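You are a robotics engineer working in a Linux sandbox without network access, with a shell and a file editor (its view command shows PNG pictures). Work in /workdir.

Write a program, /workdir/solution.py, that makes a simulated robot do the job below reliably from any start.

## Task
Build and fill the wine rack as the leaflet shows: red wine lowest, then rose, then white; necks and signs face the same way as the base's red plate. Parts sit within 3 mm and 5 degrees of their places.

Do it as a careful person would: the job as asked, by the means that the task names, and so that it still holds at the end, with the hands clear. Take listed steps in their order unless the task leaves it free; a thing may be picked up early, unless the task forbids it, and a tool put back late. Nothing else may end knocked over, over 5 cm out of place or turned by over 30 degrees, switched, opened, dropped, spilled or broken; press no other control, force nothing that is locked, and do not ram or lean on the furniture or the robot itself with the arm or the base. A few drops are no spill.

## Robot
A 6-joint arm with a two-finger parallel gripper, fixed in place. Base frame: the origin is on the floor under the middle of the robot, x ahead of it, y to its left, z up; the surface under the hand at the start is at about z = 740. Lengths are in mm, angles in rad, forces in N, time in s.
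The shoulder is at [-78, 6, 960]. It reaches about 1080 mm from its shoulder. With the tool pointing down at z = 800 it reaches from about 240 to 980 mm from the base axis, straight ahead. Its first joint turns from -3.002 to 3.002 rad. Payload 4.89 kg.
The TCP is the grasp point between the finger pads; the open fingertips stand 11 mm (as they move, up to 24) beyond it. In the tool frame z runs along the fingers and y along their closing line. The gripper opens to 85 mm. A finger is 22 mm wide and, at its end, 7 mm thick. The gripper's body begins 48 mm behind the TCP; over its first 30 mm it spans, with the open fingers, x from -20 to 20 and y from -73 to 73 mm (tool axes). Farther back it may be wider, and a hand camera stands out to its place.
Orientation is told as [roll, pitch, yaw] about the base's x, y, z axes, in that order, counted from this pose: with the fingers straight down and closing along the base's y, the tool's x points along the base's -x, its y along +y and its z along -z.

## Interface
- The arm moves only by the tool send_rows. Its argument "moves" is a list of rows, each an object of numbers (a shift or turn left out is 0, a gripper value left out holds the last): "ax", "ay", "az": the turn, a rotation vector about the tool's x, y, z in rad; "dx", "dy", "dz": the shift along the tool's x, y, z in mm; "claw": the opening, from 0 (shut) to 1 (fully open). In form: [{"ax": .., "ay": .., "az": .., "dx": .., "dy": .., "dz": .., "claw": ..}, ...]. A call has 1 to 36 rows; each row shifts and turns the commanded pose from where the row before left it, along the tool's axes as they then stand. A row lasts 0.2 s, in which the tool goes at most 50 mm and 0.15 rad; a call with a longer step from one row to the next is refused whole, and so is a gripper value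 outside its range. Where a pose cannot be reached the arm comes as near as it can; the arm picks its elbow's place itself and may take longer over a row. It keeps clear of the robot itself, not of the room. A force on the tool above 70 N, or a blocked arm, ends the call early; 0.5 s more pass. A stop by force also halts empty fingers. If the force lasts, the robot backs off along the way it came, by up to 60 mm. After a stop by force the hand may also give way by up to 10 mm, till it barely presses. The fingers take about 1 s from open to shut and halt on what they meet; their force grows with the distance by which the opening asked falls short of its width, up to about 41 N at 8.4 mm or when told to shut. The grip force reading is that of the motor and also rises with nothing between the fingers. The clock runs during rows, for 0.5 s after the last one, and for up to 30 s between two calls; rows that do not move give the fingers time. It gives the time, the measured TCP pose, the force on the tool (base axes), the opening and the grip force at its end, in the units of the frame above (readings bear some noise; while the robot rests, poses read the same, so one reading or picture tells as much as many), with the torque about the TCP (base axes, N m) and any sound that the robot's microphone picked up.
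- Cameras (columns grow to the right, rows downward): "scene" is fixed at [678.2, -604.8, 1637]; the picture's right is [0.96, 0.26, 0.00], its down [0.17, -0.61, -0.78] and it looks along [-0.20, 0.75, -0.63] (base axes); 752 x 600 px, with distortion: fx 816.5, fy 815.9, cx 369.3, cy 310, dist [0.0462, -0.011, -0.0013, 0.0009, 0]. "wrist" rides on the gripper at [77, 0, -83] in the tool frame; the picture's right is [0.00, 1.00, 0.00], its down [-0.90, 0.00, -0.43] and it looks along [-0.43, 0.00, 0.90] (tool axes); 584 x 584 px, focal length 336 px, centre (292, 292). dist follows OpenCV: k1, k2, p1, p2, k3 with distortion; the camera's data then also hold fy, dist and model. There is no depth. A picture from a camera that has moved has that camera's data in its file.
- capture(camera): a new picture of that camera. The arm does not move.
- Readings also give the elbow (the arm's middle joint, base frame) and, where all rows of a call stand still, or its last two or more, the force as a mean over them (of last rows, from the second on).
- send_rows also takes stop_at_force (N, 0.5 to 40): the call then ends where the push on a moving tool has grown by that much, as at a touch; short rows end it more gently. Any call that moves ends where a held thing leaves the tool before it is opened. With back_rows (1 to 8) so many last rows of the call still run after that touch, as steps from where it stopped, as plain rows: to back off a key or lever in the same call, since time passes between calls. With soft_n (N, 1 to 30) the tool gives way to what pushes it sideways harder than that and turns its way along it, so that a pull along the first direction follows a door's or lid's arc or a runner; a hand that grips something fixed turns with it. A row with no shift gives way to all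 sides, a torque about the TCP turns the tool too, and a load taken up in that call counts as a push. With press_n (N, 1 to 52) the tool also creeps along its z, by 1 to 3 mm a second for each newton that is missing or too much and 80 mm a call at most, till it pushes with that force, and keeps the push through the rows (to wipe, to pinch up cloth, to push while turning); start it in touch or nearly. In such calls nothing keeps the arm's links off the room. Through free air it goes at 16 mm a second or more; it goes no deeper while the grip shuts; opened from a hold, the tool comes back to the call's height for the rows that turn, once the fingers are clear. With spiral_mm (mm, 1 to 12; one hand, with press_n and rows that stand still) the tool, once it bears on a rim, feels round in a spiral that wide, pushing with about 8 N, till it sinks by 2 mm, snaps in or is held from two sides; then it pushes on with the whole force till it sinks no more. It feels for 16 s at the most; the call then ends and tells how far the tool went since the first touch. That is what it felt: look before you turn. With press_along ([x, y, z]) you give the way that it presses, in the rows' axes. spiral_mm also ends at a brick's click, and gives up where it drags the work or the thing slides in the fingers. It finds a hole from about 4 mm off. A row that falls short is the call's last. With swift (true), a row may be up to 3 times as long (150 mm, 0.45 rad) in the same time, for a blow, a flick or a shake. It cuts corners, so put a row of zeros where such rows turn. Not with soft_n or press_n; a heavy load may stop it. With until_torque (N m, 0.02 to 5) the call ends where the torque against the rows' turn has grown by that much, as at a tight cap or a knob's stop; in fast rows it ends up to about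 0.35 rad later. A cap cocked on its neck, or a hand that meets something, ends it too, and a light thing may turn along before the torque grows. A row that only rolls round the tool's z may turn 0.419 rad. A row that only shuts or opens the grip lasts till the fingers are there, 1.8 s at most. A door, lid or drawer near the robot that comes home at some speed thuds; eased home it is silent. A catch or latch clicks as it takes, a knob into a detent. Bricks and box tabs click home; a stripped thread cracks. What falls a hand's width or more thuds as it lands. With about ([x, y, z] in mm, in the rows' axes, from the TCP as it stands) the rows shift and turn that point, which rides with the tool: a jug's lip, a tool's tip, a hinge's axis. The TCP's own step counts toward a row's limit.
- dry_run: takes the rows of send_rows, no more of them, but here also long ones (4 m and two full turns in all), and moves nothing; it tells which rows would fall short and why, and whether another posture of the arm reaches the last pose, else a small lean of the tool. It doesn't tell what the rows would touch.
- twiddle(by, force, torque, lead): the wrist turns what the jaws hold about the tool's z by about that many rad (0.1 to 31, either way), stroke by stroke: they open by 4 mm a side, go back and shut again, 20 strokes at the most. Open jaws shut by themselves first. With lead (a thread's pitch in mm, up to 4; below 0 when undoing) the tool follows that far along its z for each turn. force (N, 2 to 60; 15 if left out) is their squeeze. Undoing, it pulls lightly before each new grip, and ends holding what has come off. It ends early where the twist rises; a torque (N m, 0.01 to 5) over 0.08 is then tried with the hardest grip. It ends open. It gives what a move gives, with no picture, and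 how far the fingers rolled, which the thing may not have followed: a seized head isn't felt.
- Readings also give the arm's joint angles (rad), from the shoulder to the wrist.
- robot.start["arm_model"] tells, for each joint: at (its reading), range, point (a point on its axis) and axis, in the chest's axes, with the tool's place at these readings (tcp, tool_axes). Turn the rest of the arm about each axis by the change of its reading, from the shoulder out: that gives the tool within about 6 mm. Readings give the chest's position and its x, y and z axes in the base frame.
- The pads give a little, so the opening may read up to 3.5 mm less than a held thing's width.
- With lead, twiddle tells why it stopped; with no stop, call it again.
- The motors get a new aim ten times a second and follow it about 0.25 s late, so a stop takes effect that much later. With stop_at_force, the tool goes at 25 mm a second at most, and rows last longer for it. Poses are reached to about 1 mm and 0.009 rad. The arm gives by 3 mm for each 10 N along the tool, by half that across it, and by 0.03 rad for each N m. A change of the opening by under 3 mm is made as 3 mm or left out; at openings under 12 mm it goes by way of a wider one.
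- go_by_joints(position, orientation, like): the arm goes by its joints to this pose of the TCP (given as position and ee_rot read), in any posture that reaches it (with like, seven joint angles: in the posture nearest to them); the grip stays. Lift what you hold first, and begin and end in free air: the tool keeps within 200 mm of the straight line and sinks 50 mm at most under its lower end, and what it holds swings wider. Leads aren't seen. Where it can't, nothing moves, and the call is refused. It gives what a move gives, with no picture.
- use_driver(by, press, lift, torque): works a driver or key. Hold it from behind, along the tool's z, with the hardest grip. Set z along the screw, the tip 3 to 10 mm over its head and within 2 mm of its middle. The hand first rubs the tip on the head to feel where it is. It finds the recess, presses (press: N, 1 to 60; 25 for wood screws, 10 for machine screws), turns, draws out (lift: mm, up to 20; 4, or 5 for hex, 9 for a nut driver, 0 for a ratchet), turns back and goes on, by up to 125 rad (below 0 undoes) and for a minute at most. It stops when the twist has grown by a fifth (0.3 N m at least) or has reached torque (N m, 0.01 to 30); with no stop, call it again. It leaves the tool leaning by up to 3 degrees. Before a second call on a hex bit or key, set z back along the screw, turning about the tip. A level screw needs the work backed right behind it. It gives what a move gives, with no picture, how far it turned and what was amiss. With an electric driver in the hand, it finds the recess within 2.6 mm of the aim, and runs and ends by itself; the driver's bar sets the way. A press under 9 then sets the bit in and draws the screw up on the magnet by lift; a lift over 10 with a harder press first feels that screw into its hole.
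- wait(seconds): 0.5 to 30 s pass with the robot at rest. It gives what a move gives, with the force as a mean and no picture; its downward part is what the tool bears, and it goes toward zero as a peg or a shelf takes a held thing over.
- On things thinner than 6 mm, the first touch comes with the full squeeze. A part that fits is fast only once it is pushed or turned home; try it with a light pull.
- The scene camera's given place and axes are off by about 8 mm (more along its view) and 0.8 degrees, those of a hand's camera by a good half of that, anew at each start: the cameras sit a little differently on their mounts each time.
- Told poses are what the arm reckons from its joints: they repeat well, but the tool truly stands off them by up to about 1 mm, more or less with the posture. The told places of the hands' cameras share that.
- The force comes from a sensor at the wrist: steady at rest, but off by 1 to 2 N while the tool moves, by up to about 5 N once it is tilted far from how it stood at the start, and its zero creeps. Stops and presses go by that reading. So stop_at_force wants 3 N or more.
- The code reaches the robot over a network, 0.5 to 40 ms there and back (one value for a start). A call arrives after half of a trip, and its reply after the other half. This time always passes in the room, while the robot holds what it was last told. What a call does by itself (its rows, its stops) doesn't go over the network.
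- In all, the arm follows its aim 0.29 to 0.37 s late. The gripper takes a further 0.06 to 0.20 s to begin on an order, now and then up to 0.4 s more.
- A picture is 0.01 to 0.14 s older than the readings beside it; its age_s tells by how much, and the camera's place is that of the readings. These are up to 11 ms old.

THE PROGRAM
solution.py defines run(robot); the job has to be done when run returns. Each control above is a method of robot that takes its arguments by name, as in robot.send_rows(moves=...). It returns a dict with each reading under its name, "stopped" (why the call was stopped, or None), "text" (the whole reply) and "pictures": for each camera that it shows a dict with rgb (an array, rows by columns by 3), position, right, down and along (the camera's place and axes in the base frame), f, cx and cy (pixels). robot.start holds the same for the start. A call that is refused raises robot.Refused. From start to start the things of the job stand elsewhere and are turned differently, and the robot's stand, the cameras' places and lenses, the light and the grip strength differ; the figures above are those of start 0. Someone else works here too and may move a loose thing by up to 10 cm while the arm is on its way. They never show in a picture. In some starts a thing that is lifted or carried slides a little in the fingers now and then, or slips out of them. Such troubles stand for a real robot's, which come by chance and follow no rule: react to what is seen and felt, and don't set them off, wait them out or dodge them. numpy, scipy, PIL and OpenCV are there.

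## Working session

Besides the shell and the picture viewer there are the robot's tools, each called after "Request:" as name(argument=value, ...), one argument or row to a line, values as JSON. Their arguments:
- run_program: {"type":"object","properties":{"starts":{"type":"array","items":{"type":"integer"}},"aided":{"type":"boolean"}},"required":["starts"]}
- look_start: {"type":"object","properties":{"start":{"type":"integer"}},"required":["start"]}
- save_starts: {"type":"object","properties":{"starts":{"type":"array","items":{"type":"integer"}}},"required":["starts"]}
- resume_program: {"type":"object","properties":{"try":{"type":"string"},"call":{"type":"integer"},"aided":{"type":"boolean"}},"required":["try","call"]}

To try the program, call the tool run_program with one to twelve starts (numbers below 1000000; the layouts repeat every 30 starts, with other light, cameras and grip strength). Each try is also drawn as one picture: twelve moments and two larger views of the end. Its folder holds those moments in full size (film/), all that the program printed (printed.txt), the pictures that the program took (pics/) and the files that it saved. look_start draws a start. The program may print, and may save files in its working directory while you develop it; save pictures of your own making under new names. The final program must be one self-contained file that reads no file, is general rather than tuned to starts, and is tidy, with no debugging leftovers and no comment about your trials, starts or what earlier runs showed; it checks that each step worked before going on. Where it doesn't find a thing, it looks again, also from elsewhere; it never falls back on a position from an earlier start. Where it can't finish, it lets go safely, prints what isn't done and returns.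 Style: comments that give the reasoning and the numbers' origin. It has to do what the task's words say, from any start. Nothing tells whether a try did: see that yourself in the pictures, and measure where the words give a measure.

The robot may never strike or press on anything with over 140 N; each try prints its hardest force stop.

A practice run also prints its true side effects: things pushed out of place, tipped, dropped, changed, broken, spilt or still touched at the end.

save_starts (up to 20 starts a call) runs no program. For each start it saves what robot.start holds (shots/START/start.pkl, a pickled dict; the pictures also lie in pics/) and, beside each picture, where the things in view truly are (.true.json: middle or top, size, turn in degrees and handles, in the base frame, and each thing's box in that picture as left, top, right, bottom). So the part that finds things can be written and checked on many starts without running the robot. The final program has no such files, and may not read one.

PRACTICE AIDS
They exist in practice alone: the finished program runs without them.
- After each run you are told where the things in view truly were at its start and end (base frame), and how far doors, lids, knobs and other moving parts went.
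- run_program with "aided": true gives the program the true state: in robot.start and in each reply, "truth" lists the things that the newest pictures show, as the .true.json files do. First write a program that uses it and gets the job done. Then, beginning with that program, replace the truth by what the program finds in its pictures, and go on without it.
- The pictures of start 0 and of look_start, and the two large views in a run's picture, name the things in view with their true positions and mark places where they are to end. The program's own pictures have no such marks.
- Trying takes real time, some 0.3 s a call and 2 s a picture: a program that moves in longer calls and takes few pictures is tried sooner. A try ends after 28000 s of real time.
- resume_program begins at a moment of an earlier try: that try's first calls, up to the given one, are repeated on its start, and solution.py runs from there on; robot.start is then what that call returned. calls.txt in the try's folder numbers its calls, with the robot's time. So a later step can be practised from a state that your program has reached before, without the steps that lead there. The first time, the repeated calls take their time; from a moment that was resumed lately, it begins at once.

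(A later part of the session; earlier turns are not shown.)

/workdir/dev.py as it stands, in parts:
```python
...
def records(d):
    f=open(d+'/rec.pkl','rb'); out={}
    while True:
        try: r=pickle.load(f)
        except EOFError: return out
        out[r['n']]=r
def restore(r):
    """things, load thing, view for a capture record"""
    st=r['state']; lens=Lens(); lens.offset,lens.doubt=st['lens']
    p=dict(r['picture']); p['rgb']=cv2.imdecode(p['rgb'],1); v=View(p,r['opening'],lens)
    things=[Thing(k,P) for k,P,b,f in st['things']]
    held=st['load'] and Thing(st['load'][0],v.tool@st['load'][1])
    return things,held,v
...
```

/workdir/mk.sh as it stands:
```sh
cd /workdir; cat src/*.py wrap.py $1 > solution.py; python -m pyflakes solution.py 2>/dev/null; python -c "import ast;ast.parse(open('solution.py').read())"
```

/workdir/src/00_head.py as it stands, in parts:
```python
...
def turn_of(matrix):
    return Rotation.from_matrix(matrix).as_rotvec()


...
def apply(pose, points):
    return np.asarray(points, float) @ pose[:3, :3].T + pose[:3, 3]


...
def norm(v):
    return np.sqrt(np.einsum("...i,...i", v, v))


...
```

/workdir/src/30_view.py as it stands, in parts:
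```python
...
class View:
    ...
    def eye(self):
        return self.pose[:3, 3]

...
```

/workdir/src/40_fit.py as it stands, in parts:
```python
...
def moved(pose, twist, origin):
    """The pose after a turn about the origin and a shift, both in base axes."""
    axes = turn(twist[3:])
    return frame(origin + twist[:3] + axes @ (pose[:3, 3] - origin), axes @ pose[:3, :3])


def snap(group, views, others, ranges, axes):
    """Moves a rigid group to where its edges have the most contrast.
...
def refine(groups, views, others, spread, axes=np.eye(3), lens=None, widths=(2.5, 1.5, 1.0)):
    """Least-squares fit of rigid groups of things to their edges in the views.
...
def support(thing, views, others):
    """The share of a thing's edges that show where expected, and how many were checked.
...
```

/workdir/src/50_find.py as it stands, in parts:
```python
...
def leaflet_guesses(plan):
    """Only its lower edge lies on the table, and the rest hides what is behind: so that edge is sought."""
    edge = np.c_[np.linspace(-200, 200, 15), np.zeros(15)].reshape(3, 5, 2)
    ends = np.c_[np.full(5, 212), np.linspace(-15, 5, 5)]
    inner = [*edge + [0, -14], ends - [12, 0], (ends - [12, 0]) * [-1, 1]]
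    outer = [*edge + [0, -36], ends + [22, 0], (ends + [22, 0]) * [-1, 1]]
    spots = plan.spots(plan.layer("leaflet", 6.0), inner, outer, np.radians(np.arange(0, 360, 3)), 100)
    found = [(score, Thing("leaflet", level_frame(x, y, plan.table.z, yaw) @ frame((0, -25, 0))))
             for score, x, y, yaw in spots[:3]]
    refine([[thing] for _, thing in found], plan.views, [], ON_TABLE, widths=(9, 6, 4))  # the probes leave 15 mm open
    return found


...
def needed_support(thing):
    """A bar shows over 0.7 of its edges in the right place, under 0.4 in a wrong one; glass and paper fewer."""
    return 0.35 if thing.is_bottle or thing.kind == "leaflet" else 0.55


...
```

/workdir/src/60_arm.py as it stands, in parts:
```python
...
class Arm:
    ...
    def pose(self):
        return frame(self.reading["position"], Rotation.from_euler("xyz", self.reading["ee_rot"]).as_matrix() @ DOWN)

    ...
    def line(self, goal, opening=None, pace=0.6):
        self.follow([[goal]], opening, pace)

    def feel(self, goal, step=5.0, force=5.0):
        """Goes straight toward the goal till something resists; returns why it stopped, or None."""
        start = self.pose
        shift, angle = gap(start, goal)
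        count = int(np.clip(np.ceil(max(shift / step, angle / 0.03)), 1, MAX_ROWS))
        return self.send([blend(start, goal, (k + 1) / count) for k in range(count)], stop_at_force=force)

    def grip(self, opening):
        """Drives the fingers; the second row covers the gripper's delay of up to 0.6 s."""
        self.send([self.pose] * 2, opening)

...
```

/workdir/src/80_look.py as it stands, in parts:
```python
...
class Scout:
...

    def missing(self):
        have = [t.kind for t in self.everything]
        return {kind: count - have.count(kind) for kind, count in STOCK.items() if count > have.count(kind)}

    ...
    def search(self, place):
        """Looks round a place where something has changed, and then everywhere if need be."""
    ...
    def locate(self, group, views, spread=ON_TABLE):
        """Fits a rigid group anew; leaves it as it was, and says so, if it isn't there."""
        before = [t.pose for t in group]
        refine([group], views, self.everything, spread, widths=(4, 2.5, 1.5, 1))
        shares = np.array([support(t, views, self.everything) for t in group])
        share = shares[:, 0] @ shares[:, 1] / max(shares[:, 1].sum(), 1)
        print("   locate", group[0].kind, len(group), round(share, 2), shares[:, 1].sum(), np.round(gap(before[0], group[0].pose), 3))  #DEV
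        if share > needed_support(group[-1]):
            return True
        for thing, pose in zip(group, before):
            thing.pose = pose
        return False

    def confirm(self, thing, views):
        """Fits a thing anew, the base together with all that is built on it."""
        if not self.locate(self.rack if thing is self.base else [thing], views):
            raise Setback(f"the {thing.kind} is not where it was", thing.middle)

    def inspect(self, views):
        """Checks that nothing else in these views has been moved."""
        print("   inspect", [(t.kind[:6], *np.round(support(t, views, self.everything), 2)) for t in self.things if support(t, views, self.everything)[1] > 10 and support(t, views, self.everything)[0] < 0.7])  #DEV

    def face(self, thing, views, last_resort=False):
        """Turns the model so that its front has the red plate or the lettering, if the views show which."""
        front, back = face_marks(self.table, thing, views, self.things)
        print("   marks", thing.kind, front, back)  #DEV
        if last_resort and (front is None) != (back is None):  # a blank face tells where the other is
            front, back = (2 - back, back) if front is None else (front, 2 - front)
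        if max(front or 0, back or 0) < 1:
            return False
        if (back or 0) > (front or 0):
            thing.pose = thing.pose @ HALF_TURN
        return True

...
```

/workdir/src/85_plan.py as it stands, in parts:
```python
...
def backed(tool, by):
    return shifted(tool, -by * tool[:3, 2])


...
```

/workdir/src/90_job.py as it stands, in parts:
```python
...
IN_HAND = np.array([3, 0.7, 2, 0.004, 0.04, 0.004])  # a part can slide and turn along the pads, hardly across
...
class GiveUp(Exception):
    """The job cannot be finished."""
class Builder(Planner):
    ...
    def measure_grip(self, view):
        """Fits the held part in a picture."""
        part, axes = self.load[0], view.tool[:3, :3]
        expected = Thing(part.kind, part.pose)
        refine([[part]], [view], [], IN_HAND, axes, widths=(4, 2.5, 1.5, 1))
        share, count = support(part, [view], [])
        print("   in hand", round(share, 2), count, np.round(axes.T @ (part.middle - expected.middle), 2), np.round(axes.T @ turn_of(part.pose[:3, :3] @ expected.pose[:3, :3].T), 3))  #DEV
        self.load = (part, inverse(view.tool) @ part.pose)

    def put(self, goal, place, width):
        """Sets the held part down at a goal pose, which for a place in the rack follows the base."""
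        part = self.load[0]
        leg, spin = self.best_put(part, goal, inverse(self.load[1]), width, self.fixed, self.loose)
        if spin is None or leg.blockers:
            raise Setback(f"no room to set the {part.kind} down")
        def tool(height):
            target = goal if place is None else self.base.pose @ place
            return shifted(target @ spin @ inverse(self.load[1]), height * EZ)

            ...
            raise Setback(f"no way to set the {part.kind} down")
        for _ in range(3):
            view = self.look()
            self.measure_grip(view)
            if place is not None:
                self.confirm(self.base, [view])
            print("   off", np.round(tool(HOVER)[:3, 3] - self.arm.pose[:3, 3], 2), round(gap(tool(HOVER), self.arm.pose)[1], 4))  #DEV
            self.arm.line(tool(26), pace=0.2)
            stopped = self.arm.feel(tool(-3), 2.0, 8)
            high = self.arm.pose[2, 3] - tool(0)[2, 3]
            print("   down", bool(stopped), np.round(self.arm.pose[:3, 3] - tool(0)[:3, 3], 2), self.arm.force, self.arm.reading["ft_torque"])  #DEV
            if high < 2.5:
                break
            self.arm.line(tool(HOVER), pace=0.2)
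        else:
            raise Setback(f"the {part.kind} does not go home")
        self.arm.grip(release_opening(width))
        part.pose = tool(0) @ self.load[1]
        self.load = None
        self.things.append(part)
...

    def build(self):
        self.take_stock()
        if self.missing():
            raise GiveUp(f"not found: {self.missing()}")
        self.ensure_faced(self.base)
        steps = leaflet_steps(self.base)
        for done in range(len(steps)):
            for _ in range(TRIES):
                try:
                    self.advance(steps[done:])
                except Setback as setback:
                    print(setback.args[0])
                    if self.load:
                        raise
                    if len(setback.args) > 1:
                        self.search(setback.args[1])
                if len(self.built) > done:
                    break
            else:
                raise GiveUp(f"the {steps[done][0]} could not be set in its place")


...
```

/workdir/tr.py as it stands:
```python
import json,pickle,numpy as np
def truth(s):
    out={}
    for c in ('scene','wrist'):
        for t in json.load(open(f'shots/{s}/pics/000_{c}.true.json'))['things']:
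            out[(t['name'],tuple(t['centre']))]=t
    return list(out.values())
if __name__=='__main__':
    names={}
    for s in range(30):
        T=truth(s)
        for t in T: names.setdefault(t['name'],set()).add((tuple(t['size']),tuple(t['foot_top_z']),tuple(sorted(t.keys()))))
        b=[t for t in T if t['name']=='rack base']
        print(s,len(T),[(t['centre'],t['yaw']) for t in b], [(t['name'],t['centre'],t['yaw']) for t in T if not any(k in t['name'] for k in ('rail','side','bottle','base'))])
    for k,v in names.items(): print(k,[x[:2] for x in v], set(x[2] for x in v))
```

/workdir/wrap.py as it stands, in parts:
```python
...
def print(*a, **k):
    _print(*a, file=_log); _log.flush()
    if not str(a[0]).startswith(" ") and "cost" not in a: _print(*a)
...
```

```bash
cd /workdir && python - <<'EOF'
p='/workdir/src/50_find.py'; s=open(p).read()
s=s.replace('''    """A bar shows over 0.7 of its edges in the right place, under 0.4 in a wrong one; glass and paper fewer."""
    return 0.35 if thing.is_bottle or thing.kind == "leaflet" else 0.55
''','''    """Midway between the shares of edges that show at a right and at a wrong pose; glass and the base show fewer."""
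    return 0.46 if thing.is_bottle or thing.kind == "base" else 0.57
''').replace("spots[:3]]","spots[:5]]")
open(p,'w').write(s)
EOF
cat > c9.py <<'EOF'
from dev import *
rng=np.random.default_rng(0)
def fit(part,v,axes,mode):
    if mode: snap([part],[v],[],{0:14,2:12,4:.12},axes)
    if mode>1: snap([part],[v],[],{0:5,2:5,4:.05},axes)
    refine([[part]],[v],[],IN_HAND,axes,widths=(4,2.5,1.5,1) if not mode else (2.5,1.5,1)); return support(part,[v],[])[0]
for d in ('runs/011_start31','runs/011_start34'):
    R=records(d); caps=[n for n in R if R[n]['name']=='capture' and R[n]['state']['load']]
    for n in caps:
        things,held,v=restore(R[n]); axes=v.tool[:3,:3]; m0=held.middle; P0=held.pose
        s0=fit(held,v,axes,0); P=held.pose; m=held.middle; out=[]
        for k in range(7):
            tw=np.array([rng.uniform(-12,12),0,rng.uniform(-10,3),0,rng.uniform(-.08,.08),0])*(k>0)
            Q=moved(P,np.kron(np.eye(2),axes)@tw,apply(v.tool,[0,0,12])); res=[]
            for mode in (0,2):
                held.pose=Q; s=fit(held,v,axes,mode); res.append((s,norm(held.middle-m)))
            out.append(f'{max(res)[1]:4.1f}({max(res)[0]:.2f}{"s" if res[1]>res[0] else " "})')
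        print(n,held.kind[:6],round(s0,2),(axes.T@(m-m0)).round(1),(axes.T@turn_of(P[:3,:3]@P0[:3,:3].T))[1].round(3),*out)
EOF
time python c9.py
```

```text
60 oak ra 0.93 [ 0.  -0.1 -0.2] -0.011  0.0(0.93 ) 18.6(0.60s)  0.8(0.90s)  0.0(0.93s)  0.8(0.91s)  0.0(0.93s)  4.2(0.86s)
76 dark r 0.97 [-0.2 -0.1 -0.2] -0.012  0.0(0.96s)  0.0(0.96s)  1.8(0.93s)  0.0(0.96s)  0.1(0.96s)  0.0(0.96s)  0.1(0.96s)
93 red wi 0.97 [ 0.4 -0.1  1. ] -0.007  0.3(0.99s)  0.2(1.00s)  0.3(0.99s)  0.4(1.00s)  0.2(1.00s)  0.7(0.99s)  0.1(0.99s)
110 red wi 0.95 [ 0.  -0.3 -2.3] -0.014  0.7(0.95 )  2.9(0.98s) 22.5(0.98s)  1.6(0.95s)  2.0(0.96s) 10.7(0.58s)  1.7(0.96s)
126 side b 0.95 [ 0.2 -0.2  0.7] 0.006  0.4(0.96 )  1.6(0.95s)  9.5(0.80s)  1.6(0.95s)  1.6(0.95s)  1.7(0.95s)  1.4(0.95s)
142 side b 0.99 [ 0.3 -0.2  1.5] 0.013  0.6(0.99 )  0.6(0.99s)  0.3(0.99s)  0.6(0.99s)  0.6(0.99s)  0.7(0.99s)  0.6(0.98s)
158 oak ra 0.95 [ 0.2 -0.1 -0.4] -0.009  0.0(0.95s)  0.8(0.92s)  0.8(0.92s)  0.7(0.94s)  0.8(0.92s)  0.0(0.95s)  0.9(0.92s)
174 dark r 0.98 [ 0.1 -0.3  0. ] -0.017  0.0(0.98 )  1.6(0.92s)  2.4(0.95s)  0.0(0.98s)  4.5(0.80s)  0.1(0.97 )  2.6(0.94s)
190 rose w 0.93 [-1.2 -0.  -1.8] 0.0  1.1(0.92s)  4.3(0.90s)  7.2(0.89s)  7.4(0.89s)  7.1(0.91s)  3.4(0.92s)  7.1(0.93s)
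206 rose w 0.98 [-1.5  0.1  0.5] -0.0  0.3(0.98s)  0.2(0.98s)  0.6(0.98s)  6.9(0.94s)  7.1(0.98s)  0.4(0.97s)  7.2(0.97s)
222 side b 0.99 [ 0.7 -0.4  0.9] 0.023  0.1(0.99s)  0.0(0.99s)  1.5(0.99s)  0.1(0.99s) 20.4(0.69s)  0.0(0.99s)  0.1(0.99s)
238 side b 0.96 [ 0.3 -0.3  0.3] 0.012  0.2(0.97 )  0.4(0.97s)  2.1(0.96s)  2.2(0.96s)  0.5(0.96 )  0.1(0.96s)  0.6(0.94s)
254 dark r 0.9 [ 0.  -0.2  0.2] -0.008  0.1(0.90s)  0.7(0.90s)  2.7(0.90s)  2.6(0.90s)  2.1(0.89s)  3.7(0.92s)  2.7(0.89s)
270 oak ra 1.0 [-0.5 -0.2 -0.7] -0.008  0.0(1.00 )  0.0(1.00s)  0.1(1.00s)  0.7(1.00s)  0.0(1.00s)  0.0(1.00s)  0.7(1.00s)
286 dark r 0.97 [ 0.1 -0.3 -0.1] -0.003  0.0(0.97 )  1.0(0.95s)  2.7(0.95s)  0.1(0.97s)  2.3(0.95s)  1.4(0.95s)  2.6(0.96s)
303 white  0.96 [-0.6 -0.4 -0. ] -0.014  3.9(0.99s)  7.7(0.91s)  4.1(0.98s)  4.9(0.99s)  3.9(0.99s)  4.4(0.99s)  7.7(0.91s)
320 white  0.99 [-0.7  0.3 -0.7] -0.0  0.2(0.99 )  0.4(0.99s)  1.0(0.99s)  7.5(0.97s)  7.3(0.97s)  7.7(0.98s)  7.7(0.99s)
336 side b 0.93 [ 1.2 -0.3  0.3] 0.017  0.9(0.94 )  0.9(0.93s)  0.9(0.93s)  0.9(0.94s)  0.4(0.93s)  0.9(0.93s)  0.9(0.93s)
352 side b 0.95 [ 0.3 -0.   1.1] 0.004  0.6(0.95 )  1.3(0.96s)  1.1(0.95s)  1.3(0.96s)  1.3(0.96s)  1.3(0.96s)  1.3(0.96s)
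368 black  1.0 [-0.2 -0.2  0.6] -0.0  0.3(1.00 )  0.3(1.00s) 13.2(0.75 )  4.4(1.00s)  1.1(1.00s) 11.5(0.72s) 12.0(0.71s)
385 red si 1.0 [-0.2 -0.2 -0. ] 0.006  0.8(1.00s)  7.9(1.00s)  0.3(1.00s)  0.3(1.00s)  2.6(0.99s)  0.8(1.00s)  3.7(0.99s)
48 oak ra 0.89 [-0.5 -0.1  6.6] -0.015  0.8(0.89 )  0.8(0.90 )  2.1(0.86 )  2.2(0.86s)  0.8(0.89s)  2.3(0.85s)  2.3(0.85s)
66 dark r 0.93 [-0.  -0.2 -1.7] -0.017  0.1(0.94s)  0.0(0.93s)  0.2(0.94 )  0.2(0.94s)  2.9(0.85s)  0.1(0.94s)  0.0(0.93s)
83 red wi 0.92 [-1.   0.3 -1. ] 0.008  1.8(0.94s)  2.0(0.95s)  1.5(0.97s)  1.5(0.96s)  1.6(0.96s)  1.8(0.94s)  2.9(0.91s)
103 red wi 0.86 [-1.3 -0.1 -0.7] 0.018  0.7(0.86s)  8.2(0.46s)  0.4(0.85s)  0.1(0.85s)  0.2(0.86s) 21.3(0.97s) 21.8(0.98s)
119 side b 0.99 [-0.2 -0.3 -0.4] 0.001  0.1(0.99 )  0.2(0.99s)  0.0(0.99s)  0.1(0.99s)  0.1(0.99s)  0.1(0.99s)  0.4(0.97s)
135 side b 0.98 [-0.1 -0.3 -0.2] 0.005  0.1(0.98s)  0.1(0.98s)  1.5(0.98s)  0.1(0.98s)  0.2(0.98s)  0.5(0.98s)  1.7(0.98s)
151 oak ra 0.89 [ 0.  -0.1 -0.3] -0.002  0.0(0.90 )  0.0(0.89s)  1.0(0.88s)  0.0(0.90s)  0.9(0.86s)  0.1(0.89s)  1.1(0.88s)
real	0m11.227s
user	0m21.602s
sys	0m0.510s
```

```bash
cd /workdir && python - <<'EOF'
p='/workdir/src/80_look.py'; s=open(p).read()
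a=s.index('        print("   inspect"'); b=s.index('    def face(self')
s=s[:a]+'''        for thing in [t for t in self.things if t not in self.built and t.kind != "leaflet"]:
            share, count = np.array([support(t, views, self.everything) for t in self.group(thing)]).T
            if count.sum() > 40 and share @ count < 0.45 * count.sum():
                self.confirm(thing, views)

'''+s[b:]
s=s.replace('''    def confirm(self, thing, views):
        """Fits a thing anew, the base together with all that is built on it."""
        if not self.locate(self.rack if thing is self.base else [thing], views):''','''    def confirm(self, thing, views):
        if not self.locate(self.group(thing), views):''')
s=s.replace('''    def missing(self):''','''    def group(self, thing):
        """What moves as one with a thing."""
        return self.rack if thing is self.base else [thing]

    def missing(self):''')
s=s.replace("if share > needed_support(group[-1]):","if share > needed_support(group[0]):")
open(p,'w').write(s)

p='/workdir/src/90_job.py'; s=open(p).read()
s=s.replace('''        share, count = support(part, [view], [])
        print("   in hand"''','''        share, count = support(part, [view], [])
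        if share < 0.75:
            first, part.pose = part.pose, expected.pose
            snap([part], [view], [], {0: 14, 2: 12, 4: 0.12}, axes)
            refine([[part]], [view], [], IN_HAND, axes)
            print("   snap", share, support(part, [view], []))  #DEV
            if support(part, [view], [])[0] < share:
                part.pose = first
        print("   in hand"''')
s=s.replace("self.arm.feel(tool(-3), 2.0, 8)","self.arm.feel(tool(-4), 2.0, 8)").replace("if high < 2.5:","if high < 3.5:")
s=s.replace('''                    print(setback.args[0])
                    if self.load:
                        raise
                    if len(setback.args) > 1:
                        self.search(setback.args[1])
''','''                    print(setback.args[0], len(self.built), self.arm.pose[:3, 3].round(), self.arm.opening)
                    self.recover(setback)
''')
s=s.replace('''    def build(self):''','''    def recover(self, setback):
        place = setback.args[1] if len(setback.args) > 1 else None
        if self.load:
            self.arm.grip(0)
            if self.arm.opening > 8:
                raise GiveUp("setback with load")
            place, self.load = self.arm.pose[:3, 3], None
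        if place is not None:
            self.arm.line(backed(self.arm.pose, 20))
            self.search(place)
            if self.missing():
                raise GiveUp(f"not found: {self.missing()}")

    def build(self):''')
open(p,'w').write(s)
EOF
sh mk.sh; cat > lg.sh <<'EOF'
#!/bin/sh
# condensed log: lg.sh dir [pattern]
grep -v '^  # [0-9]*$' $1/log.txt | grep -v 'the force on the tool changed' | grep -E "${2:-.}" | cut -c1-190
EOF
chmod +x lg.sh
```

```text
(no output)
```

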